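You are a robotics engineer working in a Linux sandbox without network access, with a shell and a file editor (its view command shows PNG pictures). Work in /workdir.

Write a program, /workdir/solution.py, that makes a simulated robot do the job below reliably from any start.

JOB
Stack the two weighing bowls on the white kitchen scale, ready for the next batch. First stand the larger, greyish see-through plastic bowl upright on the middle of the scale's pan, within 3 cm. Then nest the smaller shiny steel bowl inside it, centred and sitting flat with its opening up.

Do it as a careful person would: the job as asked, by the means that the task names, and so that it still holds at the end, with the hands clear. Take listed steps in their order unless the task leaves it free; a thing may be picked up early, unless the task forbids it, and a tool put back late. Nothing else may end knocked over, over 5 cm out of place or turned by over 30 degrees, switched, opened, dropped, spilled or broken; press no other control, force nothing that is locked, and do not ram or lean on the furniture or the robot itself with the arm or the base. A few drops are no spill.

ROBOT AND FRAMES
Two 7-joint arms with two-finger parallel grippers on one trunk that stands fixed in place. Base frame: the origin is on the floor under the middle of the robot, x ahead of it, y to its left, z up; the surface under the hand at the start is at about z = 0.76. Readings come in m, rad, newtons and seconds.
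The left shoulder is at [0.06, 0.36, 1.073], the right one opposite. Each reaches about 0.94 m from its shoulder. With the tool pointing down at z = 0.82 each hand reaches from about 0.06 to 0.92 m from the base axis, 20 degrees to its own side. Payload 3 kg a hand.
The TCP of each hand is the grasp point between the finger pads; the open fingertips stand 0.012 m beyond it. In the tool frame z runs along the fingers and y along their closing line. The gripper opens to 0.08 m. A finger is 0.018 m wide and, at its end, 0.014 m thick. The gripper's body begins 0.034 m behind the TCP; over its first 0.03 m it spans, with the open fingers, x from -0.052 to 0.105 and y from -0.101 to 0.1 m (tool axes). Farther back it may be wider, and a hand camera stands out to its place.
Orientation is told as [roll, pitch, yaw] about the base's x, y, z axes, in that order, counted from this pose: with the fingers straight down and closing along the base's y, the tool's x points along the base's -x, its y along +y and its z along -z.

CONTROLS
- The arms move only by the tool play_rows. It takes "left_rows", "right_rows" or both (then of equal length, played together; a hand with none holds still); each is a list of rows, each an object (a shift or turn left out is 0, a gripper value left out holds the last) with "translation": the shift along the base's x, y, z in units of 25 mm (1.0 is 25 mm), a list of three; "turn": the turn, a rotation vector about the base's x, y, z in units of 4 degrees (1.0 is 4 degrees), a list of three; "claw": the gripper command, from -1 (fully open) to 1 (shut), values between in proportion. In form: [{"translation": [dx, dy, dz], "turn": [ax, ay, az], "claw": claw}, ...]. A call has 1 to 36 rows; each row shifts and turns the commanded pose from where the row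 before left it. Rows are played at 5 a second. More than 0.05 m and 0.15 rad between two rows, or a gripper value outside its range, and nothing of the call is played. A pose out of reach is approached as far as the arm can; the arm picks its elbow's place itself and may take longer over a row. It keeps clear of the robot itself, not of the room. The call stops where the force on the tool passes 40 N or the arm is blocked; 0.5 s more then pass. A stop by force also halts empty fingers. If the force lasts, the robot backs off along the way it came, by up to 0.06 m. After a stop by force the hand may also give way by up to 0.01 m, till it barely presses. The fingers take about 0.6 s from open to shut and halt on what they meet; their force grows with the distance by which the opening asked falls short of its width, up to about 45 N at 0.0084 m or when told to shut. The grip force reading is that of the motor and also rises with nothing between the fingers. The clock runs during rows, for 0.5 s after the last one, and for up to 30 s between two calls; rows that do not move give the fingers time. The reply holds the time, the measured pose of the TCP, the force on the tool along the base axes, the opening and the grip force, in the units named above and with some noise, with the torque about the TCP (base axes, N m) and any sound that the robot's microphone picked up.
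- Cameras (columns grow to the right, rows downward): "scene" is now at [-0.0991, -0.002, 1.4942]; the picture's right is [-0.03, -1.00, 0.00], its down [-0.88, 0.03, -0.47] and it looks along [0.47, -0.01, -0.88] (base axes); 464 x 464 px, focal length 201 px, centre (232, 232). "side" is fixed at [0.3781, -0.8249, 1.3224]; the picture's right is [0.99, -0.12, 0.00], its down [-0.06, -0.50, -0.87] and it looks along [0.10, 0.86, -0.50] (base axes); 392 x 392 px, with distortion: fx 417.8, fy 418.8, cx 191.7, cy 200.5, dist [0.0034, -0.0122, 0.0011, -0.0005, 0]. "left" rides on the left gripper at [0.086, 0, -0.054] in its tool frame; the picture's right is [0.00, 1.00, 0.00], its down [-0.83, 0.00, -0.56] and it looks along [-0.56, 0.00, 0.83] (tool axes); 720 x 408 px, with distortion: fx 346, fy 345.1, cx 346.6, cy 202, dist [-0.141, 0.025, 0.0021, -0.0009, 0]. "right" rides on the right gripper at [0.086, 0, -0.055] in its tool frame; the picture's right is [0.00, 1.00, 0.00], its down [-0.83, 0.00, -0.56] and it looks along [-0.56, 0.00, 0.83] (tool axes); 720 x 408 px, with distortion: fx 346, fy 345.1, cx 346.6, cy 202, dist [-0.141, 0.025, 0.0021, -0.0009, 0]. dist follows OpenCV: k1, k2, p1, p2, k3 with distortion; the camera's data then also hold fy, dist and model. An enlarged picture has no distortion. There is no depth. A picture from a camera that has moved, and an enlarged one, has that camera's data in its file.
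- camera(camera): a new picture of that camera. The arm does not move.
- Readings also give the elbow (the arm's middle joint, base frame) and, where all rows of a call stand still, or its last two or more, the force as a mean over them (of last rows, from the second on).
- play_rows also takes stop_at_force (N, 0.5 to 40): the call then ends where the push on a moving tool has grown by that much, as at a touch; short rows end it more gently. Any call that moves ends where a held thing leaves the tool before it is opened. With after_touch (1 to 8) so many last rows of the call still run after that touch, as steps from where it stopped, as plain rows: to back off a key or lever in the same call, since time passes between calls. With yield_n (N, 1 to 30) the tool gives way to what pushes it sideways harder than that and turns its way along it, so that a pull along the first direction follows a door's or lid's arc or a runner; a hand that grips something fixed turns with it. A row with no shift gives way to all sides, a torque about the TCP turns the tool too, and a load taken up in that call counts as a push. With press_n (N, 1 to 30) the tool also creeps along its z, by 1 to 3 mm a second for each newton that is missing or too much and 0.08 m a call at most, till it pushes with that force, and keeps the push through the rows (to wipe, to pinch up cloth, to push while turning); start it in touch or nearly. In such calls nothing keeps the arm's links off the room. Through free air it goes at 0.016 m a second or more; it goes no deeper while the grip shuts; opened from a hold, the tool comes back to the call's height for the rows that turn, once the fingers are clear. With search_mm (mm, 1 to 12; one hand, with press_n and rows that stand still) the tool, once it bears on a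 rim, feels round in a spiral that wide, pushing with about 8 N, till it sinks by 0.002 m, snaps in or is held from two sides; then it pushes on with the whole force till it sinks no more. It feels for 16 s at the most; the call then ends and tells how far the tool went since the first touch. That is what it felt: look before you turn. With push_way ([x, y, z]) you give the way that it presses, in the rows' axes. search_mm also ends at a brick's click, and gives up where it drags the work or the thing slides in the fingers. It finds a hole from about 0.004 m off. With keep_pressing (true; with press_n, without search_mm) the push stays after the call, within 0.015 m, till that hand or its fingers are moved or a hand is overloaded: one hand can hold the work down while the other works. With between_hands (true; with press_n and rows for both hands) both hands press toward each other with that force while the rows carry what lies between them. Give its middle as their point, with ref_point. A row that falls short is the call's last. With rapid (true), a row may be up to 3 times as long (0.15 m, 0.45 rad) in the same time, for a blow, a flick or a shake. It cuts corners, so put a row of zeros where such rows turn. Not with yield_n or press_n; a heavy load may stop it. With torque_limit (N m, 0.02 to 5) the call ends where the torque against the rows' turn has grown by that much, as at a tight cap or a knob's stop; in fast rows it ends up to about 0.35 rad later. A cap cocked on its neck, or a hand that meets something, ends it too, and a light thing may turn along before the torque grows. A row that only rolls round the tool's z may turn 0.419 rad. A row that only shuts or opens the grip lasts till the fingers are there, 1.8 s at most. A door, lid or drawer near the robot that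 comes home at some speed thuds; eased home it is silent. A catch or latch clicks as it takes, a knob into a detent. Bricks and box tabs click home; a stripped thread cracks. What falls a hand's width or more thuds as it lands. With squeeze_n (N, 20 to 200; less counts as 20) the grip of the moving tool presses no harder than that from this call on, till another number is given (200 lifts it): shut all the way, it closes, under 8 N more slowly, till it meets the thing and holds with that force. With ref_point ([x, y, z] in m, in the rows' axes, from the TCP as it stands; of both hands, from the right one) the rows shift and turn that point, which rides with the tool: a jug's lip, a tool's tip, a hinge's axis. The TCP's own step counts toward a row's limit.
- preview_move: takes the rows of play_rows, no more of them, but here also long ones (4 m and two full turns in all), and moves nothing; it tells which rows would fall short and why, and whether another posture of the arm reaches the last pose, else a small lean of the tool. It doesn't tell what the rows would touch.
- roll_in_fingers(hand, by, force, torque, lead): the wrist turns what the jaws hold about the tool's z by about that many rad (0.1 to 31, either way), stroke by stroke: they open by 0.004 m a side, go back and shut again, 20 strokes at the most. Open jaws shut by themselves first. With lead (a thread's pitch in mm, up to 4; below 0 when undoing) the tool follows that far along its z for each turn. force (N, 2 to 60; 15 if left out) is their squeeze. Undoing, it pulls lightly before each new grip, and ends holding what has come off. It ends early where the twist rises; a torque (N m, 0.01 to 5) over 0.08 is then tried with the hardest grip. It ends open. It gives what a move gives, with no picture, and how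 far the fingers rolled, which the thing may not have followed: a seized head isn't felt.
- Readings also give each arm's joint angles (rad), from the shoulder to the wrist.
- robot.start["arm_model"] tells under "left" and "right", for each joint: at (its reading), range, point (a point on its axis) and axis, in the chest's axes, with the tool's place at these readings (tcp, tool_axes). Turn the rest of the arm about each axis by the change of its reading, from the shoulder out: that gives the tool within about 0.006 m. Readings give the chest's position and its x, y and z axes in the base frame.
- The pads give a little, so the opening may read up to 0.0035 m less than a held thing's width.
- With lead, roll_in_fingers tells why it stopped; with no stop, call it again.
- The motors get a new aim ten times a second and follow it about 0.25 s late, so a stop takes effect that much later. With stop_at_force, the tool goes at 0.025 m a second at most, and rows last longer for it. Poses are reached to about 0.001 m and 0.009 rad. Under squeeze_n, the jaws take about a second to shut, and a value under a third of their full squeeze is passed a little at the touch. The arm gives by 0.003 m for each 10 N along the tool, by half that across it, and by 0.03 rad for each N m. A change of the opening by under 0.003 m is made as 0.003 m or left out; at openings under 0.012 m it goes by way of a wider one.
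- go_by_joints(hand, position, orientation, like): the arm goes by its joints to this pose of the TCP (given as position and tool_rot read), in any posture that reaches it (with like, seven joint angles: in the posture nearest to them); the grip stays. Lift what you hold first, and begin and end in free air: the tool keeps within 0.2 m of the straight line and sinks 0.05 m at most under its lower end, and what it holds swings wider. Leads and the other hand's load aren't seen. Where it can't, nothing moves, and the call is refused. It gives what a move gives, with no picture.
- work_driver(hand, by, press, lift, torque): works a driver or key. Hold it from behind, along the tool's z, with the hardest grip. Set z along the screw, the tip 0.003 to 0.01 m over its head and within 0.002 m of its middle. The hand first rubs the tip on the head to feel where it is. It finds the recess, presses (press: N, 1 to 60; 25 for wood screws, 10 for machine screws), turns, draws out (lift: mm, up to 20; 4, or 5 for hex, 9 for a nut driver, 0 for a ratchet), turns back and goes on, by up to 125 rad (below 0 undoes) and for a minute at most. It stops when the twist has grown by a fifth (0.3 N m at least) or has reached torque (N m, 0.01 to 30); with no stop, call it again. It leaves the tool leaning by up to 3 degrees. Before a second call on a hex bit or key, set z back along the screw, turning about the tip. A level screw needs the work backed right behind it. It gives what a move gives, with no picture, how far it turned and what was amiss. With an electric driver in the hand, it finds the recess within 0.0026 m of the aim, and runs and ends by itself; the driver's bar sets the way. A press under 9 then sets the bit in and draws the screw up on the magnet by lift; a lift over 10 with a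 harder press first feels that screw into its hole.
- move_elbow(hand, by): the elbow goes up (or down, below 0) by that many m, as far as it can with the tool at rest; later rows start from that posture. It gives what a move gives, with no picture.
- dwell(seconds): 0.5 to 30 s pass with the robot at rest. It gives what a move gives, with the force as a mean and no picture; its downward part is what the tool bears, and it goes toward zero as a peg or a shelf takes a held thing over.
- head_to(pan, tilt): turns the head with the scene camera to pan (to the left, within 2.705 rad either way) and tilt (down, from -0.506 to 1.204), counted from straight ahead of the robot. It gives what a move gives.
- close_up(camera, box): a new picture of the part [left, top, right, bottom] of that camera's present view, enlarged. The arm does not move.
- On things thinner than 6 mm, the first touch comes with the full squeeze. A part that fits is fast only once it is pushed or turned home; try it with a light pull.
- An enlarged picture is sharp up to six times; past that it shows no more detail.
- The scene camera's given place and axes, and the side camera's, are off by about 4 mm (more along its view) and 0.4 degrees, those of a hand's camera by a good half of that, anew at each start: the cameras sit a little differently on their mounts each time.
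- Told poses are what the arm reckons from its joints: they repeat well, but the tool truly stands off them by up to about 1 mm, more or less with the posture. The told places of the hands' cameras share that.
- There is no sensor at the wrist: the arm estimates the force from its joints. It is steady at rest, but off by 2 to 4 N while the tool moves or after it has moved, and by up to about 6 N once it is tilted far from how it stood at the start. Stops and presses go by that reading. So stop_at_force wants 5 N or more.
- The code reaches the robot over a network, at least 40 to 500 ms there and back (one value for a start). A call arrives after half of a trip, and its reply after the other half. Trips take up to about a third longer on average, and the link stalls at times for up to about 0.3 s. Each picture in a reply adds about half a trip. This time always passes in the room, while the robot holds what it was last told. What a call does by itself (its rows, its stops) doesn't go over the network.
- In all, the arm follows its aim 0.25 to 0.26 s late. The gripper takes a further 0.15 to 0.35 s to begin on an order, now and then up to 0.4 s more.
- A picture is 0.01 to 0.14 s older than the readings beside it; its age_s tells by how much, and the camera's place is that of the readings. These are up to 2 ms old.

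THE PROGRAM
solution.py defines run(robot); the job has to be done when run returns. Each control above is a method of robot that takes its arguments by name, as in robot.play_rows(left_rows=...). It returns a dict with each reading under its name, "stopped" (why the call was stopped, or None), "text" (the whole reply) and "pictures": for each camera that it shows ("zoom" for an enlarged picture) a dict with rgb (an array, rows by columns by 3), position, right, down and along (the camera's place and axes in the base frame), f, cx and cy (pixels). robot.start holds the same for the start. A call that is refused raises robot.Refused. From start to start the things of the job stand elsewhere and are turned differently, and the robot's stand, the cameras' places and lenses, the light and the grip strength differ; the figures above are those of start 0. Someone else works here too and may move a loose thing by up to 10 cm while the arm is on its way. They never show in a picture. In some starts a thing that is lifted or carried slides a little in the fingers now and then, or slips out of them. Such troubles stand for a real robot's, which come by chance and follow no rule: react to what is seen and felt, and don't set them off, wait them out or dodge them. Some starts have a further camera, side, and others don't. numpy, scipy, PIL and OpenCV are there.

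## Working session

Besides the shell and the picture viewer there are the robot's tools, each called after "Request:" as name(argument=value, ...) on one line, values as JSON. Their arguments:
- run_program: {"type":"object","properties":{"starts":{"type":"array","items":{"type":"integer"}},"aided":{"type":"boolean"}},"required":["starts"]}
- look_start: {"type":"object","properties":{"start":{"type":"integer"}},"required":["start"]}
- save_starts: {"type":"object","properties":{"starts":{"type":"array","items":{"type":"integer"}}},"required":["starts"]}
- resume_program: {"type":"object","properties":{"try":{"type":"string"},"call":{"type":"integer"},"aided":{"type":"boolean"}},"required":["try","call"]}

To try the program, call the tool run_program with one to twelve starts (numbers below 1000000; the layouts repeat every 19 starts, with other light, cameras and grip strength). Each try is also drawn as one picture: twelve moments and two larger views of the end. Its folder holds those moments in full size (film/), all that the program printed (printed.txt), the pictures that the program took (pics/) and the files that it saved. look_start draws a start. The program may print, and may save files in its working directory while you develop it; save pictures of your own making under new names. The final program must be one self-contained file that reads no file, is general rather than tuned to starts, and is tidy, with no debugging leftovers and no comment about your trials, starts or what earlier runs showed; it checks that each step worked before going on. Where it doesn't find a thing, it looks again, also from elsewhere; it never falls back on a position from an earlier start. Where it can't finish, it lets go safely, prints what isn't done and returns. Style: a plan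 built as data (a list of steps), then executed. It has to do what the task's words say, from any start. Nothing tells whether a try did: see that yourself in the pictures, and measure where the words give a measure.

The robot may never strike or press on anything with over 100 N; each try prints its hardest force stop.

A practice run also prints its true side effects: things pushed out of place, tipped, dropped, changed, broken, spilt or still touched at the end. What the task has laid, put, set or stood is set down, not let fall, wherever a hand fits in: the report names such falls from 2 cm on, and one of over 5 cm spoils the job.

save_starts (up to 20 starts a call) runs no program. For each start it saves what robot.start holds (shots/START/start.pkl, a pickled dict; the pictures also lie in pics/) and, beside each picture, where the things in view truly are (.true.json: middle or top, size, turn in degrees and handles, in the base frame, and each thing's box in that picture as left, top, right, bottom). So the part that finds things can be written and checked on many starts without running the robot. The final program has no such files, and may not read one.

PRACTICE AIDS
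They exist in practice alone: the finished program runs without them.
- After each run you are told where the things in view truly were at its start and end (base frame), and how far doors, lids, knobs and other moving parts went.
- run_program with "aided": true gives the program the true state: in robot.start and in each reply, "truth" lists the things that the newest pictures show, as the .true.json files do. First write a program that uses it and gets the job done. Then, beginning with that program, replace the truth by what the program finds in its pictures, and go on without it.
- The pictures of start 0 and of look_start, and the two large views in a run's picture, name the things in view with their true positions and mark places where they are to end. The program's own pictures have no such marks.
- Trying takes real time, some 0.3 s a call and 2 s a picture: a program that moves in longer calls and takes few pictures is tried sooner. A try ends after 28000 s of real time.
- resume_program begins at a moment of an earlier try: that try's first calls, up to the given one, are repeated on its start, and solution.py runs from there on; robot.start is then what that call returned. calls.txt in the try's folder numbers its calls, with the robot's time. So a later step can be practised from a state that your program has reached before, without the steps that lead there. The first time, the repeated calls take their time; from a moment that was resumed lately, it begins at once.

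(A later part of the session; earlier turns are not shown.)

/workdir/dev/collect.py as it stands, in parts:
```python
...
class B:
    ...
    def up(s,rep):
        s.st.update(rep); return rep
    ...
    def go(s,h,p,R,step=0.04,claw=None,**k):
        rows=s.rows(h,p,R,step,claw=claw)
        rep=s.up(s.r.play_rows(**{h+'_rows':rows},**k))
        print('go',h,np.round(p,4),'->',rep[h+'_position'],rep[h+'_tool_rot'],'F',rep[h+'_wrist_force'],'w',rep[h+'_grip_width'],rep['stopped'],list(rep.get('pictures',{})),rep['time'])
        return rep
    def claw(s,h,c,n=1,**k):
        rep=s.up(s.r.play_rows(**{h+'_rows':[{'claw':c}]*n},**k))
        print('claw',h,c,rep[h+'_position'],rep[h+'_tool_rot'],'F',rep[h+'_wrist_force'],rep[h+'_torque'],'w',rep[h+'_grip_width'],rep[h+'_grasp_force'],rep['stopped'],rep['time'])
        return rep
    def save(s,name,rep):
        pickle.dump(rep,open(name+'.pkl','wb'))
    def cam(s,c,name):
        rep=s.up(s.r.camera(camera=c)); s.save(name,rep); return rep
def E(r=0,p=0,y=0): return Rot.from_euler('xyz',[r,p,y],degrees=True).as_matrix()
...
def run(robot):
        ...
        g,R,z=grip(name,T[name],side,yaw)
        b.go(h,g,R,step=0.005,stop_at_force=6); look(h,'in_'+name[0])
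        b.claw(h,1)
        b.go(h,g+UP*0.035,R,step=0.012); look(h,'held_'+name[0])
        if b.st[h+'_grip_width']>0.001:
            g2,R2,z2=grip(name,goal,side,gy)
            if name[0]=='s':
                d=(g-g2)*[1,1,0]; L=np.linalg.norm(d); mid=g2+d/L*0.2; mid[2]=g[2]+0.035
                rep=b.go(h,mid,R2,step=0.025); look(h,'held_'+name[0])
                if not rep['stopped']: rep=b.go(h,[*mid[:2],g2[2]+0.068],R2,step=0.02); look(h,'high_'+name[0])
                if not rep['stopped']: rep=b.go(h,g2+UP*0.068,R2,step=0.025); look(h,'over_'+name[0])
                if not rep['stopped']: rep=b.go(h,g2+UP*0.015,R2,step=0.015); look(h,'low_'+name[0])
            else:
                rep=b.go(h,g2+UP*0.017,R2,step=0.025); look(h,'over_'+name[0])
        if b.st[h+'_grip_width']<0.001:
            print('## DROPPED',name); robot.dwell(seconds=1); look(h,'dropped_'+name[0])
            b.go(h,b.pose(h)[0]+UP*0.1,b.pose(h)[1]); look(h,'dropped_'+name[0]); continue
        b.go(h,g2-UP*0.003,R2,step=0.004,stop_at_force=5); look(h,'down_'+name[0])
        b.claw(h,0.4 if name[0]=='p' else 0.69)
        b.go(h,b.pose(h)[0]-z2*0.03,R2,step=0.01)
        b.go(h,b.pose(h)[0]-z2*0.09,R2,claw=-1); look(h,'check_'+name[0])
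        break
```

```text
truly, parts that move: punch lever turns from 0 (shut) to 22 (open) degrees: -0 at the start, -0 to -0 on the way, -0 at the end; punch pins slides from 0 (shut) to 8 (open) mm: -0 at the start, -0 to -0 on the way, -0 at the end; stapler arm turns from 0 (shut) to 4 (open) degrees: -0 at the start, -0 to -0 on the way, -0 at the end; kitchen scale tare button slides from 0 (shut) to 2 (open) mm: -0 at the start, -0 to -0 on the way, -0 at the end; staple magazine turns from 0 (shut) to 7 (open) degrees: -0 at the start, -0 to -0 on the way, -0 at the end
go right [ 0.4  -0.2   1.07] -> [0.3999, -0.1995, 1.0703] [-0.005, 0.346, -0.001] F [0.7, -0.8, 0.1] w 0.08 None [] 1.5
go left [0.4  0.36 1.07] -> [0.3993, 0.3601, 1.0702] [-0.007, 0.346, 0.0] F [-0.8, 0.3, 0.3] w 0.08 None [] 4.0
Traceback (most recent call last):
  File "solution.py", line 59, in run
    look('right','survey'); look('left','survey')
    ~~~~^^^^^^^^^^^^^^^^^^
  File "solution.py", line 49, in look
    print('  #',tag,rep['time'],{k[:5]+k[-1]:np.round(v,3).tolist() for k,v in T.items()},'tcp',rep[h+'_position'],rep[h+'_grip_width'])
                    ~~~^^^^^^^^
KeyError: 'time'

start 6: the program crashed; ended at 5 s after 3 calls; force stops 0; side effects: none; picture: runs/004_start6/film.png
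truly, at the start (base frame, m): plastic bowl middle [0.336, -0.178, 0.79], turned 3.0 degrees; kitchen scale pan top [0.668, -0.25, 0.778], turned -90.0 degrees; steel bowl middle [0.359, 0.287, 0.785], turned -41.0 degrees; punch lever middle [0.687, 0.25, 0.799], turned to -0.0 degrees (shut 0.0, open 22.0); punch pins middle [0.681, 0.25, 0.795], slid to -0.0 (shut 0.0, open 0.008); kitchen scale tare button middle [0.564, -0.305, 0.779], slid to -0.0 (shut 0.0, open 0.002); label card middle [0.625, 0.135, 0.761], its own corners [[0.586, 0.161, 0.761], [0.616, 0.089, 0.76], [0.664, 0.108, 0.76], [0.635, 0.181, 0.761]], 100% lying open; label card middle [0.55, 0.155, 0.761], its own corners [[0.533, 0.198, 0.76], [0.517, 0.122, 0.76], [0.567, 0.111, 0.76], [0.584, 0.187, 0.76]], 100% lying open; sachet offcut middle [0.629, 0.222, 0.761], its own corners [[0.605, 0.229, 0.761], [0.615, 0.201, 0.761], [0.653, 0.214, 0.761], [0.642, 0.242, 0.761]], 100% lying open; label card middle [0.63, 0.04, 0.762], its own corners [[0.608, 0.081, 0.76], [0.6, 0.004, 0.76], [0.652, -0.002, 0.76], [0.66, 0.076, 0.76]], 100% lying open; label card middle [0.55, 0.055, 0.761], its own corners [[0.515, 0.086, 0.76], [0.534, 0.011, 0.76], [0.585, 0.023, 0.76], [0.566, 0.099, 0.76]], 100% lying open; hole punch middle [0.69, 0.25, 0.77], turned -90.0 degrees; folded label card middle [0.55, 0.29, 0.765], its own corners [[0.54, 0.328, 0.774], [0.545, 0.251, 0.774], [0.541, 0.25, 0.761], [0.536, 0.328, 0.761]], 62% lying open; kitchen scale middle [0.65, -0.25, 0.769], turned -90.0 degrees; marker pen middle [0.56, -0.12, 0.769], turned -172.0 degrees; label card middle [0.555, -0.038, 0.762], its own corners [[0.544, 0.007, 0.76], [0.517, -0.066, 0.76], [0.566, -0.084, 0.76], [0.593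, -0.011, 0.76]], 100% lying open
truly, at the end (base frame, m): plastic bowl middle [0.336, -0.178, 0.79], turned 3.0 degrees; kitchen scale pan top [0.668, -0.25, 0.778], turned -90.0 degrees; steel bowl middle [0.359, 0.287, 0.785], turned -41.0 degrees; folded label card middle [0.551, 0.398, 0.765], its own corners [[0.538, 0.435, 0.774], [0.549, 0.358, 0.774], [0.545, 0.357, 0.762], [0.534, 0.435, 0.762]], 61% lying open; folded label card middle [0.55, 0.29, 0.765], its own corners [[0.54, 0.328, 0.774], [0.545, 0.251, 0.774], [0.541, 0.25, 0.761], [0.536, 0.328, 0.761]], 62% lying open; marker pen middle [0.56, -0.12, 0.769], turned -172.0 degrees; kitchen scale tare button middle [0.564, -0.305, 0.779], slid to -0.0 (shut 0.0, open 0.002); label card middle [0.555, -0.038, 0.762], its own corners [[0.544, 0.007, 0.76], [0.517, -0.066, 0.76], [0.566, -0.084, 0.76], [0.593, -0.011, 0.76]], 100% lying open; stapler arm middle [0.671, 0.38, 0.8], turned to -0.0 degrees (shut 0.0, open 4.0); kitchen scale middle [0.65, -0.25, 0.769], turned -90.0 degrees; staple magazine middle [0.671, 0.38, 0.785], turned to -0.0 degrees (shut 0.0, open 7.0); label card middle [0.55, 0.155, 0.761], its own corners [[0.533, 0.198, 0.76], [0.517, 0.122, 0.76], [0.567, 0.111, 0.76], [0.584, 0.187, 0.76]], 100% lying open; punch pins middle [0.681, 0.25, 0.795], slid to -0.0 (shut 0.0, open 0.008); sachet offcut middle [0.629, 0.222, 0.761], its own corners [[0.605, 0.229, 0.761], [0.615, 0.201, 0.761], [0.653, 0.214, 0.761], [0.642, 0.242, 0.761]], 100% lying open; punch lever middle [0.687, 0.25, 0.799], turned to -0.0 degrees (shut 0.0, open 22.0); stapler middle [0.67, 0.38, 0.775], turned 180.0 degrees
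truly, parts that move: punch lever turns from 0 (shut) to 22 (open) degrees: -0 at the start, -0 to -0 on the way, -0 at the end; punch pins slides from 0 (shut) to 8 (open) mm: -0 at the start, -0 to -0 on the way, -0 at the end; kitchen scale tare button slides from 0 (shut) to 2 (open) mm: -0 at the start, -0 to -0 on the way, -0 at the end; stapler arm turns from 0 (shut) to 4 (open) degrees: -0 at the start, -0 to -0 on the way, -0 at the end; staple magazine turns from 0 (shut) to 7 (open) degrees: -0 at the start, -0 to -0 on the way, -0 at the end
go right [ 0.4  -0.2   1.07] -> [0.3995, -0.1994, 1.0705] [-0.002, 0.342, -0.002] F [-0.3, -1.7, -1.9] w 0.0801 None [] 1.5
go left [0.4  0.36 1.07] -> [0.4001, 0.3595, 1.0699] [0.0, 0.346, 0.0] F [0.7, -2.5, -0.9] w 0.0801 None [] 4.0
Traceback (most recent call last):
  File "solution.py", line 59, in run
    look('right','survey'); look('left','survey')
    ~~~~^^^^^^^^^^^^^^^^^^
  File "solution.py", line 49, in look
    print('  #',tag,rep['time'],{k[:5]+k[-1]:np.round(v,3).tolist() for k,v in T.items()},'tcp',rep[h+'_position'],rep[h+'_grip_width'])
                    ~~~^^^^^^^^
KeyError: 'time'

start 7: the program crashed; ended at 4 s after 3 calls; force stops 0; side effects: none; picture: runs/004_start7/film.png
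truly, at the start (base frame, m): plastic bowl middle [0.438, -0.061, 0.79], turned 77.0 degrees; kitchen scale pan top [0.768, -0.35, 0.778], turned -90.0 degrees; steel bowl middle [0.436, 0.201, 0.785], turned 72.0 degrees; folded label card middle [0.65, 0.19, 0.765], its own corners [[0.639, 0.229, 0.774], [0.645, 0.151, 0.774], [0.641, 0.151, 0.761], [0.636, 0.228, 0.761]], 62% lying open; label card middle [0.65, 0.055, 0.761], its own corners [[0.633, 0.098, 0.76], [0.616, 0.022, 0.76], [0.667, 0.011, 0.76], [0.684, 0.088, 0.76]], 100% lying open; kitchen scale tare button middle [0.664, -0.405, 0.779], slid to -0.0 (shut 0.0, open 0.002); marker pen middle [0.66, -0.22, 0.769], turned -172.0 degrees; folded label card middle [0.651, 0.298, 0.765], its own corners [[0.638, 0.335, 0.774], [0.649, 0.258, 0.774], [0.645, 0.258, 0.762], [0.634, 0.335, 0.762]], 61% lying open; sachet offcut middle [0.729, 0.122, 0.761], its own corners [[0.705, 0.129, 0.761], [0.715, 0.101, 0.761], [0.752, 0.114, 0.761], [0.742, 0.143, 0.761]], 100% lying open; label card middle [0.65, -0.045, 0.761], its own corners [[0.615, -0.014, 0.76], [0.634, -0.089, 0.76], [0.685, -0.076, 0.76], [0.666, -0.001, 0.76]], 100% lying open; punch pins middle [0.781, 0.15, 0.795], slid to -0.0 (shut 0.0, open 0.008); punch lever middle [0.787, 0.15, 0.799], turned to -0.0 degrees (shut 0.0, open 22.0); label card middle [0.725, 0.035, 0.761], its own corners [[0.686, 0.061, 0.761], [0.715, -0.011, 0.76], [0.764, 0.009, 0.76], [0.734, 0.081, 0.761]], 100% lying open; kitchen scale middle [0.75, -0.35, 0.769], turned -90.0 degrees; stapler arm middle [0.771, 0.28, 0.8], turned to -0.0 degrees (shut 0.0, open 4.0); label card middle [0.655, -0.138, 0.762], its own corners [[0.644, -0.093, 0.76], [0.617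, -0.166, 0.76], [0.666, -0.183, 0.76], [0.693, -0.11, 0.76]], 100% lying open
truly, at the end (base frame, m): plastic bowl middle [0.438, -0.061, 0.79], turned 77.0 degrees; kitchen scale pan top [0.768, -0.35, 0.778], turned -90.0 degrees; steel bowl middle [0.436, 0.201, 0.785], turned 72.0 degrees; marker pen middle [0.66, -0.22, 0.769], turned -172.0 degrees; folded label card middle [0.651, 0.298, 0.765], its own corners [[0.638, 0.335, 0.774], [0.649, 0.258, 0.774], [0.645, 0.258, 0.762], [0.634, 0.335, 0.762]], 61% lying open; label card middle [0.655, -0.138, 0.762], its own corners [[0.644, -0.093, 0.76], [0.617, -0.166, 0.76], [0.666, -0.183, 0.76], [0.693, -0.11, 0.76]], 100% lying open; label card middle [0.65, -0.045, 0.761], its own corners [[0.615, -0.014, 0.76], [0.634, -0.089, 0.76], [0.685, -0.076, 0.76], [0.666, -0.001, 0.76]], 100% lying open; sachet strip middle [0.675, 0.483, 0.764], its own corners [[0.707, 0.599, 0.761], [0.677, 0.604, 0.764], [0.644, 0.367, 0.761], [0.674, 0.362, 0.761]], 100% lying open; folded label card middle [0.65, 0.19, 0.765], its own corners [[0.639, 0.229, 0.774], [0.645, 0.151, 0.774], [0.641, 0.151, 0.761], [0.636, 0.228, 0.761]], 62% lying open; sachet strip middle [0.655, 0.532, 0.761], its own corners [[0.657, 0.653, 0.761], [0.627, 0.65, 0.761], [0.652, 0.412, 0.762], [0.682, 0.415, 0.761]], 100% lying open; kitchen scale tare button middle [0.664, -0.405, 0.779], slid to -0.0 (shut 0.0, open 0.002); sachet strip middle [0.689, 0.501, 0.763], its own corners [[0.667, 0.62, 0.762], [0.638, 0.611, 0.763], [0.711, 0.383, 0.762], [0.74, 0.392, 0.762]], 100% lying open
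truly, parts that move: kitchen scale tare button slides from 0 (shut) to 2 (open) mm: -0 at the start, -0 to -0 on the way, -0 at the end; punch pins slides from 0 (shut) to 8 (open) mm: -0 at the start, -0 to -0 on the way, -0 at the end; punch lever turns from 0 (shut) to 22 (open) degrees: -0 at the start, -0 to -0 on the way, -0 at the end; stapler arm turns from 0 (shut) to 4 (open) degrees: -0 at the start, -0 to -0 on the way, -0 at the end; staple magazine turns from 0 (shut) to 7 (open) degrees: -0 at the start, -0 to -0 on the way, -0 at the end
go right [ 0.4  -0.2   1.07] -> [0.3994, -0.2003, 1.0703] [-0.002, 0.346, 0.002] F [0.8, -0.2, -0.9] w 0.08 None [] 1.6
go left [0.4  0.36 1.07] -> [0.3991, 0.3605, 1.0698] [0.0, 0.347, 0.0] F [0.8, 0.6, 1.0] w 0.08 None [] 3.7
Traceback (most recent call last):
  File "solution.py", line 59, in run
    look('right','survey'); look('left','survey')
    ~~~~^^^^^^^^^^^^^^^^^^
  File "solution.py", line 49, in look
    print('  #',tag,rep['time'],{k[:5]+k[-1]:np.round(v,3).tolist() for k,v in T.items()},'tcp',rep[h+'_position'],rep[h+'_grip_width'])
                    ~~~^^^^^^^^
KeyError: 'time'

start 8: the program crashed; ended at 4 s after 3 calls; force stops 0; side effects: none; picture: runs/004_start8/film.png
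truly, at the start (base frame, m): plastic bowl middle [0.409, 0.005, 0.79], turned -57.0 degrees; kitchen scale pan top [0.718, -0.3, 0.778], turned -90.0 degrees; steel bowl middle [0.352, 0.336, 0.785], turned 9.0 degrees; stapler arm middle [0.721, 0.33, 0.8], turned to -0.0 degrees (shut 0.0, open 4.0); kitchen scale middle [0.7, -0.3, 0.769], turned -90.0 degrees; marker pen middle [0.61, -0.17, 0.769], turned -172.0 degrees; kitchen scale tare button middle [0.614, -0.355, 0.779], slid to -0.0 (shut 0.0, open 0.002); folded label card middle [0.6, 0.24, 0.765], its own corners [[0.59, 0.278, 0.774], [0.595, 0.201, 0.774], [0.591, 0.2, 0.761], [0.586, 0.278, 0.761]], 62% lying open; folded label card middle [0.601, 0.348, 0.765], its own corners [[0.588, 0.385, 0.774], [0.599, 0.308, 0.774], [0.595, 0.307, 0.762], [0.584, 0.384, 0.762]], 61% lying open; staple magazine middle [0.721, 0.33, 0.785], turned to -0.0 degrees (shut 0.0, open 7.0); punch lever middle [0.737, 0.2, 0.799], turned to -0.0 degrees (shut 0.0, open 22.0); punch pins middle [0.731, 0.2, 0.795], slid to -0.0 (shut 0.0, open 0.008); label card middle [0.682, -0.105, 0.761], its own corners [[0.649, -0.072, 0.76], [0.664, -0.148, 0.76], [0.715, -0.139, 0.76], [0.7, -0.062, 0.76]], 100% lying open; stapler middle [0.72, 0.33, 0.775], turned 180.0 degrees; label card middle [0.605, -0.088, 0.762], its own corners [[0.594, -0.043, 0.76], [0.567, -0.116, 0.76], [0.616, -0.134, 0.76], [0.643, -0.061, 0.76]], 100% lying open; sachet offcut middle [0.679, 0.171, 0.761], its own corners [[0.655, 0.179, 0.761], [0.665, 0.151, 0.761], [0.703, 0.164, 0.761], [0.692, 0.192, 0.761]], 100% lying open
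truly, at the end (base frame, m): plastic bowl middle [0.409, 0.005, 0.79], turned -57.0 degrees; kitchen scale pan top [0.718, -0.3, 0.778], turned -90.0 degrees; steel bowl middle [0.352, 0.336, 0.785], turned 9.0 degrees; marker pen middle [0.61, -0.17, 0.769], turned -172.0 degrees; folded label card middle [0.601, 0.348, 0.765], its own corners [[0.588, 0.385, 0.774], [0.599, 0.308, 0.774], [0.595, 0.307, 0.762], [0.584, 0.384, 0.762]], 61% lying open; folded label card middle [0.6, 0.24, 0.765], its own corners [[0.59, 0.278, 0.774], [0.595, 0.201, 0.774], [0.591, 0.2, 0.761], [0.586, 0.278, 0.761]], 62% lying open; label card middle [0.605, -0.088, 0.762], its own corners [[0.594, -0.043, 0.76], [0.567, -0.116, 0.76], [0.616, -0.134, 0.76], [0.643, -0.061, 0.76]], 100% lying open; kitchen scale tare button middle [0.614, -0.355, 0.779], slid to -0.0 (shut 0.0, open 0.002); sachet strip middle [0.625, 0.533, 0.764], its own corners [[0.657, 0.649, 0.761], [0.627, 0.653, 0.764], [0.594, 0.416, 0.761], [0.624, 0.412, 0.761]], 100% lying open; stapler arm middle [0.721, 0.33, 0.8], turned to -0.0 degrees (shut 0.0, open 4.0); label card middle [0.6, 0.005, 0.761], its own corners [[0.565, 0.036, 0.76], [0.584, -0.039, 0.76], [0.635, -0.027, 0.76], [0.616, 0.049, 0.76]], 100% lying open; label card middle [0.682, -0.105, 0.761], its own corners [[0.649, -0.072, 0.76], [0.664, -0.148, 0.76], [0.715, -0.139, 0.76], [0.7, -0.062, 0.76]], 100% lying open; staple magazine middle [0.721, 0.33, 0.785], turned to -0.0 degrees (shut 0.0, open 7.0); sachet strip middle [0.605, 0.582, 0.761], its own corners [[0.607, 0.703, 0.761], [0.577, 0.7, 0.761], [0.602, 0.461, 0.762], [0.632, 0.464, 0.761]], 100% lying open; sachet strip middle [0.64, 0.551, 0.763], its own corners [[0.617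, 0.67, 0.762], [0.588, 0.66, 0.763], [0.661, 0.433, 0.762], [0.69, 0.441, 0.762]], 100% lying open; kitchen scale middle [0.7, -0.3, 0.769], turned -90.0 degrees
truly, parts that move: stapler arm turns from 0 (shut) to 4 (open) degrees: -0 at the start, -0 to -0 on the way, -0 at the end; kitchen scale tare button slides from 0 (shut) to 2 (open) mm: -0 at the start, -0 to -0 on the way, -0 at the end; staple magazine turns from 0 (shut) to 7 (open) degrees: -0 at the start, -0 to -0 on the way, -0 at the end; punch lever turns from 0 (shut) to 22 (open) degrees: -0 at the start, -0 to -0 on the way, -0 at the end; punch pins slides from 0 (shut) to 8 (open) mm: -0 at the start, -0 to -0 on the way, -0 at the end
go right [ 0.4  -0.2   1.07] -> [0.3999, -0.1995, 1.0699] [0.0, 0.349, 0.0] F [0.8, -3.1, 1.4] w 0.08 None [] 2.1
go left [0.4  0.36 1.07] -> [0.3996, 0.3601, 1.0704] [-0.004, 0.349, -0.004] F [1.6, -0.7, 1.8] w 0.08 None [] 3.9
Traceback (most recent call last):
  File "solution.py", line 59, in run
    look('right','survey'); look('left','survey')
    ~~~~^^^^^^^^^^^^^^^^^^
  File "solution.py", line 49, in look
    print('  #',tag,rep['time'],{k[:5]+k[-1]:np.round(v,3).tolist() for k,v in T.items()},'tcp',rep[h+'_position'],rep[h+'_grip_width'])
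                    ~~~^^^^^^^^
KeyError: 'time'

start 9: the program crashed; ended at 3 s after 3 calls; force stops 0; side effects: none; picture: runs/004_start9/film.png
truly, at the start (base frame, m): plastic bowl middle [0.322, 0.089, 0.79], turned 104.0 degrees; kitchen scale pan top [0.668, -0.2, 0.778], turned -90.0 degrees; steel bowl middle [0.32, 0.27, 0.785], turned -9.0 degrees; marker pen middle [0.56, -0.07, 0.769], turned -172.0 degrees; label card middle [0.555, 0.012, 0.762], its own corners [[0.544, 0.057, 0.76], [0.517, -0.016, 0.76], [0.566, -0.034, 0.76], [0.593, 0.039, 0.76]], 100% lying open; folded label card middle [0.55, 0.34, 0.765], its own corners [[0.54, 0.378, 0.774], [0.545, 0.301, 0.774], [0.541, 0.3, 0.761], [0.536, 0.378, 0.761]], 62% lying open; label card middle [0.632, -0.005, 0.761], its own corners [[0.599, 0.028, 0.76], [0.614, -0.048, 0.76], [0.665, -0.039, 0.76], [0.65, 0.038, 0.76]], 100% lying open; kitchen scale tare button middle [0.564, -0.255, 0.779], slid to -0.0 (shut 0.0, open 0.002); punch lever middle [0.687, 0.3, 0.799], turned to -0.0 degrees (shut 0.0, open 22.0); punch pins middle [0.681, 0.3, 0.795], slid to -0.0 (shut 0.0, open 0.008); label card middle [0.55, 0.205, 0.761], its own corners [[0.533, 0.248, 0.76], [0.517, 0.172, 0.76], [0.567, 0.161, 0.76], [0.584, 0.237, 0.76]], 100% lying open; stapler arm middle [0.671, 0.43, 0.8], turned to -0.0 degrees (shut 0.0, open 4.0); folded label card middle [0.551, 0.448, 0.765], its own corners [[0.538, 0.485, 0.774], [0.549, 0.408, 0.774], [0.545, 0.407, 0.762], [0.534, 0.485, 0.762]], 61% lying open; sachet offcut middle [0.629, 0.272, 0.761], its own corners [[0.605, 0.279, 0.761], [0.615, 0.251, 0.761], [0.653, 0.264, 0.761], [0.642, 0.292, 0.761]], 100%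 lying open; label card middle [0.55, 0.105, 0.761], its own corners [[0.515, 0.136, 0.76], [0.534, 0.061, 0.76], [0.585, 0.073, 0.76], [0.566, 0.149, 0.76]], 100% lying open; kitchen scale middle [0.65, -0.2, 0.769], turned -90.0 degrees
truly, at the end (base frame, m): plastic bowl middle [0.322, 0.089, 0.79], turned 104.0 degrees; kitchen scale pan top [0.668, -0.2, 0.778], turned -90.0 degrees; steel bowl middle [0.32, 0.27, 0.785], turned -9.0 degrees; kitchen scale tare button middle [0.564, -0.255, 0.779], slid to -0.0 (shut 0.0, open 0.002); folded label card middle [0.55, 0.34, 0.765], its own corners [[0.54, 0.378, 0.774], [0.545, 0.301, 0.774], [0.541, 0.3, 0.761], [0.536, 0.378, 0.761]], 62% lying open; folded label card middle [0.551, 0.448, 0.765], its own corners [[0.538, 0.485, 0.774], [0.549, 0.408, 0.774], [0.545, 0.407, 0.762], [0.534, 0.485, 0.762]], 61% lying open; marker pen middle [0.56, -0.07, 0.769], turned -172.0 degrees; label card middle [0.55, 0.205, 0.761], its own corners [[0.533, 0.248, 0.76], [0.517, 0.172, 0.76], [0.567, 0.161, 0.76], [0.584, 0.237, 0.76]], 100% lying open; stapler arm middle [0.671, 0.43, 0.8], turned to -0.0 degrees (shut 0.0, open 4.0); kitchen scale middle [0.65, -0.2, 0.769], turned -90.0 degrees; sachet offcut middle [0.629, 0.272, 0.761], its own corners [[0.605, 0.279, 0.761], [0.615, 0.251, 0.761], [0.653, 0.264, 0.761], [0.642, 0.292, 0.761]], 100% lying open; punch pins middle [0.681, 0.3, 0.795], slid to -0.0 (shut 0.0, open 0.008); punch lever middle [0.687, 0.3, 0.799], turned to -0.0 degrees (shut 0.0, open 22.0); staple magazine middle [0.671, 0.43, 0.785], turned to -0.0 degrees (shut 0.0, open 7.0); label card middle [0.555, 0.012, 0.762], its own corners [[0.544, 0.057, 0.76], [0.517, -0.016, 0.76],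 [0.566, -0.034, 0.76], [0.593, 0.039, 0.76]], 100% lying open; stapler middle [0.67, 0.43, 0.775], turned 180.0 degrees
truly, parts that move: kitchen scale tare button slides from 0 (shut) to 2 (open) mm: -0 at the start, -0 to -0 on the way, -0 at the end; punch lever turns from 0 (shut) to 22 (open) degrees: -0 at the start, -0 to -0 on the way, -0 at the end; punch pins slides from 0 (shut) to 8 (open) mm: -0 at the start, -0 to -0 on the way, -0 at the end; stapler arm turns from 0 (shut) to 4 (open) degrees: -0 at the start, -0 to -0 on the way, -0 at the end; staple magazine turns from 0 (shut) to 7 (open) degrees: -0 at the start, -0 to -0 on the way, -0 at the end
go right [ 0.4  -0.2   1.07] -> [0.4, -0.1992, 1.0695] [0.004, 0.347, 0.002] F [0.5, -0.5, -0.7] w 0.0801 None [] 1.4
go left [0.4  0.36 1.07] -> [0.3999, 0.3598, 1.07] [0.0, 0.344, 0.005] F [2.6, -1.3, 0.1] w 0.0801 None [] 2.6
Traceback (most recent call last):
  File "solution.py", line 59, in run
    look('right','survey'); look('left','survey')
    ~~~~^^^^^^^^^^^^^^^^^^
  File "solution.py", line 49, in look
    print('  #',tag,rep['time'],{k[:5]+k[-1]:np.round(v,3).tolist() for k,v in T.items()},'tcp',rep[h+'_position'],rep[h+'_grip_width'])
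                    ~~~^^^^^^^^
KeyError: 'time'

start 10: the program crashed; ended at 4 s after 3 calls; force stops 0; side effects: none; picture: runs/004_start10/film.png
truly, at the start (base frame, m): plastic bowl middle [0.335, -0.033, 0.79], turned 89.0 degrees; kitchen scale pan top [0.618, -0.2, 0.778], turned -90.0 degrees; steel bowl middle [0.404, 0.499, 0.785], turned 82.0 degrees; punch lever middle [0.637, 0.3, 0.799], turned to -0.0 degrees (shut 0.0, open 22.0); punch pins middle [0.631, 0.3, 0.795], slid to -0.0 (shut 0.0, open 0.008); folded label card middle [0.5, 0.34, 0.765], its own corners [[0.49, 0.378, 0.774], [0.495, 0.301, 0.774], [0.491, 0.3, 0.761], [0.486, 0.378, 0.761]], 62% lying open; stapler arm middle [0.621, 0.43, 0.8], turned to -0.0 degrees (shut 0.0, open 4.0); sachet offcut middle [0.579, 0.272, 0.761], its own corners [[0.555, 0.279, 0.761], [0.565, 0.251, 0.761], [0.603, 0.264, 0.761], [0.592, 0.292, 0.761]], 100% lying open; label card middle [0.5, 0.205, 0.761], its own corners [[0.483, 0.248, 0.76], [0.467, 0.172, 0.76], [0.517, 0.161, 0.76], [0.534, 0.238, 0.76]], 100% lying open; hole punch middle [0.64, 0.3, 0.77], turned -90.0 degrees; staple magazine middle [0.621, 0.43, 0.785], turned to -0.0 degrees (shut 0.0, open 7.0); label card middle [0.575, 0.185, 0.761], its own corners [[0.536, 0.211, 0.761], [0.566, 0.139, 0.76], [0.614, 0.158, 0.76], [0.585, 0.231, 0.761]], 100% lying open; folded label card middle [0.501, 0.448, 0.765], its own corners [[0.488, 0.485, 0.774], [0.499, 0.408, 0.774], [0.495, 0.407, 0.762], [0.484, 0.485, 0.762]], 61% lying open; stapler middle [0.62, 0.43, 0.775], turned 180.0 degrees; kitchen scale middle [0.6, -0.2, 0.769], turned -90.0 degrees; jar lid middle [0.84, -0.27, 0.869],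 turned -90.0 degrees
truly, at the end (base frame, m): plastic bowl middle [0.335, -0.033, 0.79], turned 89.0 degrees; kitchen scale pan top [0.618, -0.2, 0.778], turned -90.0 degrees; steel bowl middle [0.404, 0.499, 0.785], turned 82.0 degrees; kitchen scale tare button middle [0.514, -0.255, 0.779], slid to -0.0 (shut 0.0, open 0.002); folded label card middle [0.5, 0.34, 0.765], its own corners [[0.49, 0.378, 0.774], [0.495, 0.301, 0.774], [0.491, 0.3, 0.761], [0.486, 0.378, 0.761]], 62% lying open; folded label card middle [0.501, 0.448, 0.765], its own corners [[0.488, 0.485, 0.774], [0.499, 0.408, 0.774], [0.495, 0.407, 0.762], [0.484, 0.485, 0.762]], 61% lying open; marker pen middle [0.51, -0.07, 0.769], turned -172.0 degrees; stapler arm middle [0.621, 0.43, 0.8], turned to -0.0 degrees (shut 0.0, open 4.0); kitchen scale middle [0.6, -0.2, 0.769], turned -90.0 degrees; label card middle [0.5, 0.205, 0.761], its own corners [[0.483, 0.248, 0.76], [0.467, 0.172, 0.76], [0.517, 0.161, 0.76], [0.534, 0.238, 0.76]], 100% lying open; punch pins middle [0.631, 0.3, 0.795], slid to -0.0 (shut 0.0, open 0.008); punch lever middle [0.637, 0.3, 0.799], turned to -0.0 degrees (shut 0.0, open 22.0); staple magazine middle [0.621, 0.43, 0.785], turned to -0.0 degrees (shut 0.0, open 7.0); sachet offcut middle [0.579, 0.272, 0.761], its own corners [[0.555, 0.279, 0.761], [0.565, 0.251, 0.761], [0.603, 0.264, 0.761], [0.592, 0.292, 0.761]], 100% lying open; stapler middle [0.62, 0.43, 0.775], turned 180.0 degrees; label card middle [0.505, 0.012, 0.762], its own corners [[0.494, 0.057, 0.76], [0.467, -0.016, 0.76], [0.516, -0.034, 0.76], [0.543, 0.039, 0.76]], 100% lying open
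truly, parts that move: punch lever turns from 0 (shut) to 22 (open) degrees: -0 at the start, -0 to -0 on the way, -0 at the end; punch pins slides from 0 (shut) to 8 (open) mm: -0 at the start, -0 to -0 on the way, -0 at the end; stapler arm turns from 0 (shut) to 4 (open) degrees: -0 at the start, -0 to -0 on the way, -0 at the end; staple magazine turns from 0 (shut) to 7 (open) degrees: -0 at the start, -0 to -0 on the way, -0 at the end; kitchen scale tare button slides from 0 (shut) to 2 (open) mm: -0 at the start, -0 to -0 on the way, -0 at the end
go right [ 0.4  -0.2   1.07] -> [0.3999, -0.1995, 1.0696] [0.001, 0.348, 0.005] F [1.3, 0.5, -1.9] w 0.0801 None [] 1.8
go left [0.4  0.36 1.07] -> [0.4, 0.361, 1.0709] [0.0, 0.344, 0.002] F [0.0, -0.6, 1.7] w 0.0801 None [] 3.3
Traceback (most recent call last):
  File "solution.py", line 59, in run
    look('right','survey'); look('left','survey')
    ~~~~^^^^^^^^^^^^^^^^^^
  File "solution.py", line 49, in look
    print('  #',tag,rep['time'],{k[:5]+k[-1]:np.round(v,3).tolist() for k,v in T.items()},'tcp',rep[h+'_position'],rep[h+'_grip_width'])
                    ~~~^^^^^^^^
KeyError: 'time'

start 11: the program crashed; ended at 5 s after 3 calls; force stops 0; side effects: none; picture: runs/004_start11/film.png
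truly, at the start (base frame, m): plastic bowl middle [0.346, -0.152, 0.79], turned -117.0 degrees; kitchen scale pan top [0.668, -0.3, 0.778], turned -90.0 degrees; steel bowl middle [0.414, 0.138, 0.785], turned -76.0 degrees; punch lever middle [0.687, 0.2, 0.799], turned to -0.0 degrees (shut 0.0, open 22.0); punch pins middle [0.681, 0.2, 0.795], slid to -0.0 (shut 0.0, open 0.008); sachet offcut middle [0.629, 0.172, 0.761], its own corners [[0.605, 0.179, 0.761], [0.615, 0.151, 0.761], [0.652, 0.164, 0.761], [0.642, 0.193, 0.761]], 100% lying open; hole punch middle [0.69, 0.2, 0.77], turned -90.0 degrees; label card middle [0.625, 0.085, 0.761], its own corners [[0.586, 0.111, 0.761], [0.615, 0.039, 0.76], [0.664, 0.059, 0.76], [0.634, 0.131, 0.761]], 100% lying open; label card middle [0.55, 0.105, 0.761], its own corners [[0.533, 0.148, 0.76], [0.516, 0.072, 0.76], [0.567, 0.061, 0.76], [0.584, 0.138, 0.76]], 100% lying open; stapler arm middle [0.671, 0.33, 0.8], turned to -0.0 degrees (shut 0.0, open 4.0); folded label card middle [0.55, 0.24, 0.765], its own corners [[0.539, 0.279, 0.774], [0.545, 0.201, 0.774], [0.541, 0.201, 0.761], [0.536, 0.278, 0.761]], 62% lying open; staple magazine middle [0.671, 0.33, 0.785], turned to -0.0 degrees (shut 0.0, open 7.0); label card middle [0.63, -0.01, 0.762], its own corners [[0.608, 0.031, 0.76], [0.6, -0.046, 0.76], [0.652, -0.051, 0.76], [0.66, 0.026, 0.76]], 100% lying open; label card middle [0.55, 0.005, 0.761], its own corners [[0.515, 0.036, 0.76], [0.534, -0.039, 0.76], [0.585, -0.026, 0.76], [0.566, 0.049, 0.76]], 100% lying open; stapler middle [0.67, 0.33, 0.775], turned -180.0 degrees; kitchen scale tare button middle [0.564, -0.355, 0.779], slid to -0.0 (shut 0.0, open 0.002)
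truly, at the end (base frame, m): plastic bowl middle [0.346, -0.152, 0.79], turned -117.0 degrees; kitchen scale pan top [0.668, -0.3, 0.778], turned -90.0 degrees; steel bowl middle [0.414, 0.138, 0.785], turned -76.0 degrees; marker pen middle [0.56, -0.17, 0.769], turned -172.0 degrees; folded label card middle [0.551, 0.348, 0.765], its own corners [[0.538, 0.385, 0.774], [0.549, 0.308, 0.774], [0.545, 0.308, 0.762], [0.534, 0.385, 0.762]], 61% lying open; label card middle [0.555, -0.088, 0.762], its own corners [[0.544, -0.043, 0.76], [0.517, -0.116, 0.76], [0.566, -0.133, 0.76], [0.593, -0.06, 0.76]], 100% lying open; folded label card middle [0.55, 0.24, 0.765], its own corners [[0.539, 0.279, 0.774], [0.545, 0.201, 0.774], [0.541, 0.201, 0.761], [0.536, 0.278, 0.761]], 62% lying open; kitchen scale tare button middle [0.564, -0.355, 0.779], slid to -0.0 (shut 0.0, open 0.002); stapler arm middle [0.671, 0.33, 0.8], turned to -0.0 degrees (shut 0.0, open 4.0); sachet strip middle [0.575, 0.533, 0.764], its own corners [[0.607, 0.649, 0.761], [0.577, 0.654, 0.764], [0.544, 0.417, 0.761], [0.574, 0.412, 0.761]], 100% lying open; staple magazine middle [0.671, 0.33, 0.785], turned to -0.0 degrees (shut 0.0, open 7.0); label card middle [0.632, -0.105, 0.761], its own corners [[0.599, -0.072, 0.76], [0.614, -0.148, 0.76], [0.665, -0.138, 0.76], [0.65, -0.062, 0.76]], 100% lying open; label card middle [0.55, 0.005, 0.761], its own corners [[0.515, 0.036, 0.76], [0.534, -0.039, 0.76], [0.585, -0.026, 0.76], [0.566, 0.049, 0.76]], 100% lying open; kitchen scale middle [0.65, -0.3, 0.769], turned -90.0 degrees; sachet strip middle [0.589, 0.551, 0.763], its own corners [[0.567, 0.67, 0.762], [0.538, 0.661, 0.763], [0.611, 0.433, 0.762], [0.64, 0.442, 0.762]], 100% lying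 open; sachet strip middle [0.555, 0.582, 0.761], its own corners [[0.557, 0.703, 0.761], [0.527, 0.7, 0.761], [0.552, 0.462, 0.762], [0.582, 0.465, 0.761]], 100% lying open
truly, parts that move: punch lever turns from 0 (shut) to 22 (open) degrees: -0 at the start, -0 to -0 on the way, -0 at the end; punch pins slides from 0 (shut) to 8 (open) mm: -0 at the start, -0 to -0 on the way, -0 at the end; stapler arm turns from 0 (shut) to 4 (open) degrees: -0 at the start, -0 to -0 on the way, -0 at the end; staple magazine turns from 0 (shut) to 7 (open) degrees: -0 at the start, -0 to -0 on the way, -0 at the end; kitchen scale tare button slides from 0 (shut) to 2 (open) mm: -0 at the start, -0 to -0 on the way, -0 at the end
go right [ 0.4  -0.2   1.07] -> [0.3997, -0.1995, 1.0692] [-0.005, 0.347, -0.002] F [0.4, 1.2, 2.2] w 0.08 None [] 2.1
go left [0.4  0.36 1.07] -> [0.3996, 0.3603, 1.0702] [-0.007, 0.344, -0.005] F [-0.2, -0.1, 0.3] w 0.08 None [] 4.5
Traceback (most recent call last):
  File "solution.py", line 59, in run
    look('right','survey'); look('left','survey')
    ~~~~^^^^^^^^^^^^^^^^^^
  File "solution.py", line 49, in look
    print('  #',tag,rep['time'],{k[:5]+k[-1]:np.round(v,3).tolist() for k,v in T.items()},'tcp',rep[h+'_position'],rep[h+'_grip_width'])
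                    ~~~^^^^^^^^
KeyError: 'time'

start 12: the program crashed; ended at 4 s after 3 calls; force stops 0; side effects: none; picture: runs/004_start12/film.png
truly, at the start (base frame, m): plastic bowl middle [0.389, 0.059, 0.79], turned 124.0 degrees; kitchen scale pan top [0.668, -0.25, 0.778], turned -90.0 degrees; steel bowl middle [0.392, 0.29, 0.785], turned 115.0 degrees; kitchen scale middle [0.65, -0.25, 0.769], turned -90.0 degrees; kitchen scale tare button middle [0.564, -0.305, 0.779], slid to -0.0 (shut 0.0, open 0.002); folded label card middle [0.55, 0.29, 0.765], its own corners [[0.54, 0.328, 0.774], [0.545, 0.251, 0.774], [0.541, 0.25, 0.761], [0.536, 0.328, 0.761]], 62% lying open; marker pen middle [0.56, -0.12, 0.769], turned -172.0 degrees; stapler arm middle [0.671, 0.38, 0.8], turned to -0.0 degrees (shut 0.0, open 4.0); folded label card middle [0.551, 0.398, 0.765], its own corners [[0.538, 0.435, 0.774], [0.549, 0.358, 0.774], [0.545, 0.357, 0.762], [0.534, 0.435, 0.762]], 61% lying open; punch lever middle [0.687, 0.25, 0.799], turned to -0.0 degrees (shut 0.0, open 22.0); punch pins middle [0.681, 0.25, 0.795], slid to -0.0 (shut 0.0, open 0.008); staple magazine middle [0.671, 0.38, 0.785], turned to -0.0 degrees (shut 0.0, open 7.0); sachet offcut middle [0.629, 0.222, 0.761], its own corners [[0.605, 0.229, 0.761], [0.615, 0.201, 0.761], [0.653, 0.214, 0.761], [0.642, 0.242, 0.761]], 100% lying open; label card middle [0.632, -0.055, 0.761], its own corners [[0.599, -0.022, 0.76], [0.614, -0.098, 0.76], [0.665, -0.089, 0.76], [0.65, -0.012, 0.76]], 100% lying open; stapler middle [0.67, 0.38, 0.775], turned 180.0 degrees; label card middle [0.55, 0.155, 0.761], its own corners [[0.533, 0.198, 0.76], [0.517, 0.122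, 0.76], [0.567, 0.111, 0.76], [0.584, 0.187, 0.76]], 100% lying open
truly, at the end (base frame, m): plastic bowl middle [0.389, 0.059, 0.79], turned 124.0 degrees; kitchen scale pan top [0.668, -0.25, 0.778], turned -90.0 degrees; steel bowl middle [0.392, 0.29, 0.785], turned 115.0 degrees; folded label card middle [0.551, 0.398, 0.765], its own corners [[0.538, 0.435, 0.774], [0.549, 0.358, 0.774], [0.545, 0.357, 0.762], [0.534, 0.435, 0.762]], 61% lying open; marker pen middle [0.56, -0.12, 0.769], turned -172.0 degrees; folded label card middle [0.55, 0.29, 0.765], its own corners [[0.54, 0.328, 0.774], [0.545, 0.251, 0.774], [0.541, 0.25, 0.761], [0.536, 0.328, 0.761]], 62% lying open; kitchen scale tare button middle [0.564, -0.305, 0.779], slid to -0.0 (shut 0.0, open 0.002); label card middle [0.555, -0.038, 0.762], its own corners [[0.544, 0.007, 0.76], [0.517, -0.066, 0.76], [0.566, -0.084, 0.76], [0.593, -0.011, 0.76]], 100% lying open; stapler arm middle [0.671, 0.38, 0.8], turned to -0.0 degrees (shut 0.0, open 4.0); kitchen scale middle [0.65, -0.25, 0.769], turned -90.0 degrees; staple magazine middle [0.671, 0.38, 0.785], turned to -0.0 degrees (shut 0.0, open 7.0); label card middle [0.55, 0.155, 0.761], its own corners [[0.533, 0.198, 0.76], [0.517, 0.122, 0.76], [0.567, 0.111, 0.76], [0.584, 0.187, 0.76]], 100% lying open; punch pins middle [0.681, 0.25, 0.795], slid to -0.0 (shut 0.0, open 0.008); sachet offcut middle [0.629, 0.222, 0.761], its own corners [[0.605, 0.229, 0.761], [0.615, 0.201, 0.761], [0.653, 0.214, 0.761], [0.642, 0.242, 0.761]], 100% lying open; punch lever middle [0.687, 0.25, 0.799], turned to -0.0 degrees (shut 0.0, open 22.0); label card middle [0.632, -0.055, 0.761], its own corners [[0.599, -0.022, 0.76], [0.614, -0.098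, 0.76], [0.665, -0.089, 0.76], [0.65, -0.012, 0.76]], 100% lying open
truly, parts that move: kitchen scale tare button slides from 0 (shut) to 2 (open) mm: -0 at the start, -0 to -0 on the way, -0 at the end; stapler arm turns from 0 (shut) to 4 (open) degrees: -0 at the start, -0 to -0 on the way, -0 at the end; punch lever turns from 0 (shut) to 22 (open) degrees: -0 at the start, -0 to -0 on the way, -0 at the end; punch pins slides from 0 (shut) to 8 (open) mm: -0 at the start, -0 to -0 on the way, -0 at the end; staple magazine turns from 0 (shut) to 7 (open) degrees: -0 at the start, -0 to -0 on the way, -0 at the end
go right [ 0.4  -0.2   1.07] -> [0.3999, -0.1993, 1.0702] [-0.002, 0.344, -0.002] F [0.7, -1.4, 0.7] w 0.08 None [] 2.0
go left [0.4  0.36 1.07] -> [0.4002, 0.3601, 1.0705] [0.002, 0.344, 0.004] F [0.4, 1.0, 0.1] w 0.08 None [] 3.7
Traceback (most recent call last):
  File "solution.py", line 59, in run
    look('right','survey'); look('left','survey')
    ~~~~^^^^^^^^^^^^^^^^^^
  File "solution.py", line 49, in look
    print('  #',tag,rep['time'],{k[:5]+k[-1]:np.round(v,3).tolist() for k,v in T.items()},'tcp',rep[h+'_position'],rep[h+'_grip_width'])
                    ~~~^^^^^^^^
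KeyError: 'time'
```

```bash
cd /workdir; python3 - <<'E'
s=open('solution.py').read()
s=s.replace("rep=s.up(s.r.camera(camera=c)); s.save(name,rep); return rep","s.up(s.r.camera(camera=c)); s.save(name,s.st); return s.st")
s=s.replace("        b.claw(h,0.4 if","        b.claw(h,0.4 if")
s+="    print(' '*2500)\n"
s=s.replace("rep=b.go(h,mid,R2,step=0.025); look","rep=b.go(h,mid,R2,step=0.025); look")
open('solution.py','w').write(s)
E
cp solution.py dev/collect.py; rm -rf runs/004_*
```

```text
(no output)
```

Request:
run_program(starts=[2], aided=true)

```text
start 2: the program ran to its end; ended at 62 s after 50 calls; force stops 0; side effects: none; picture: runs/005_start2/film.png
truly, at the start (base frame, m): plastic bowl middle [0.307, 0.063, 0.79], turned 67.0 degrees; kitchen scale pan top [0.618, -0.2, 0.778], turned -90.0 degrees; steel bowl middle [0.363, 0.503, 0.785], turned -99.0 degrees; marker pen middle [0.51, -0.07, 0.769], turned -172.0 degrees; stapler arm middle [0.621, 0.43, 0.8], turned to -0.0 degrees (shut 0.0, open 4.0); label card middle [0.505, 0.012, 0.762], its own corners [[0.494, 0.057, 0.76], [0.467, -0.016, 0.76], [0.516, -0.033, 0.76], [0.543, 0.04, 0.76]], 100% lying open; punch lever middle [0.637, 0.3, 0.799], turned to -0.0 degrees (shut 0.0, open 22.0); punch pins middle [0.631, 0.3, 0.795], slid to -0.0 (shut 0.0, open 0.008); folded label card middle [0.5, 0.34, 0.765], its own corners [[0.489, 0.379, 0.774], [0.495, 0.301, 0.774], [0.491, 0.301, 0.761], [0.486, 0.378, 0.761]], 62% lying open; staple magazine middle [0.621, 0.43, 0.785], turned to -0.0 degrees (shut 0.0, open 7.0); spice jar middle [0.76, 0.371, 1.38], turned -90.0 degrees; folded label card middle [0.501, 0.448, 0.765], its own corners [[0.488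, 0.485, 0.774], [0.499, 0.408, 0.774], [0.495, 0.408, 0.762], [0.484, 0.485, 0.762]], 61% lying open; spice jar middle [0.76, 0.434, 1.38], turned -90.0 degrees; spice jar middle [0.76, 0.308, 1.38], turned -90.0 degrees; stapler middle [0.62, 0.43, 0.775], turned -180.0 degrees; label card middle [0.582, -0.005, 0.761], its own corners [[0.549, 0.028, 0.76], [0.564, -0.048, 0.76], [0.615, -0.038, 0.76], [0.6, 0.038, 0.76]], 100% lying open
truly, at the end (base frame, m): plastic bowl middle [0.611, -0.194, 0.808], turned 47.0 degrees; kitchen scale pan top [0.618, -0.2, 0.778], turned -90.0 degrees; steel bowl middle [0.61, -0.198, 0.81], turned -58.0 degrees; kitchen scale middle [0.6, -0.2, 0.769], turned -90.0 degrees; marker pen middle [0.51, -0.07, 0.769], turned -172.0 degrees; kitchen scale tare button middle [0.514, -0.255, 0.779], slid to -0.0 (shut 0.0, open 0.002); label card middle [0.582, -0.005, 0.761], its own corners [[0.549, 0.028, 0.76], [0.564, -0.048, 0.76], [0.615, -0.038, 0.76], [0.6, 0.038, 0.76]], 100% lying open; label card middle [0.505, 0.012, 0.762], its own corners [[0.494, 0.057, 0.76], [0.467, -0.016, 0.76], [0.516, -0.033, 0.76], [0.543, 0.04, 0.76]], 100% lying open; label card middle [0.58, 0.09, 0.762], its own corners [[0.558, 0.131, 0.76], [0.55, 0.054, 0.76], [0.602, 0.049, 0.76], [0.61, 0.126, 0.76]], 100% lying open; label card middle [0.5, 0.105, 0.761], its own corners [[0.465, 0.136, 0.76], [0.484, 0.061, 0.76], [0.535, 0.074, 0.76], [0.516, 0.149, 0.76]], 100% lying open; jar lid middle [0.84, -0.27, 0.869], turned -90.0 degrees; bean jar middle [0.84, -0.27, 0.816], turned -90.0 degrees; label card middle [0.575, 0.185, 0.761], its own corners [[0.536, 0.211, 0.761], [0.565, 0.139, 0.76], [0.614, 0.159, 0.76], [0.584, 0.231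, 0.761]], 100% lying open; card bundle middle [0.81, 0.085, 0.774], turned 175.0 degrees; label card middle [0.5, 0.205, 0.761], its own corners [[0.483, 0.248, 0.76], [0.466, 0.172, 0.76], [0.517, 0.161, 0.76], [0.534, 0.238, 0.76]], 100% lying open; slotted basin middle [0.81, 0.12, 0.795], turned -180.0 degrees
truly, parts that move: stapler arm turns from 0 (shut) to 4 (open) degrees: -0 at the start, -0 to -0 on the way, -0 at the end; punch lever turns from 0 (shut) to 22 (open) degrees: -0 at the start, -0 to -0 on the way, -0 at the end; punch pins slides from 0 (shut) to 8 (open) mm: -0 at the start, -0 to -0 on the way, -0 at the end; staple magazine turns from 0 (shut) to 7 (open) degrees: -0 at the start, -0 to -0 on the way, -0 at the end; kitchen scale tare button slides from 0 (shut) to 2 (open) mm: -0 at the start, -0 to -0 on the way, -0 at the end
```

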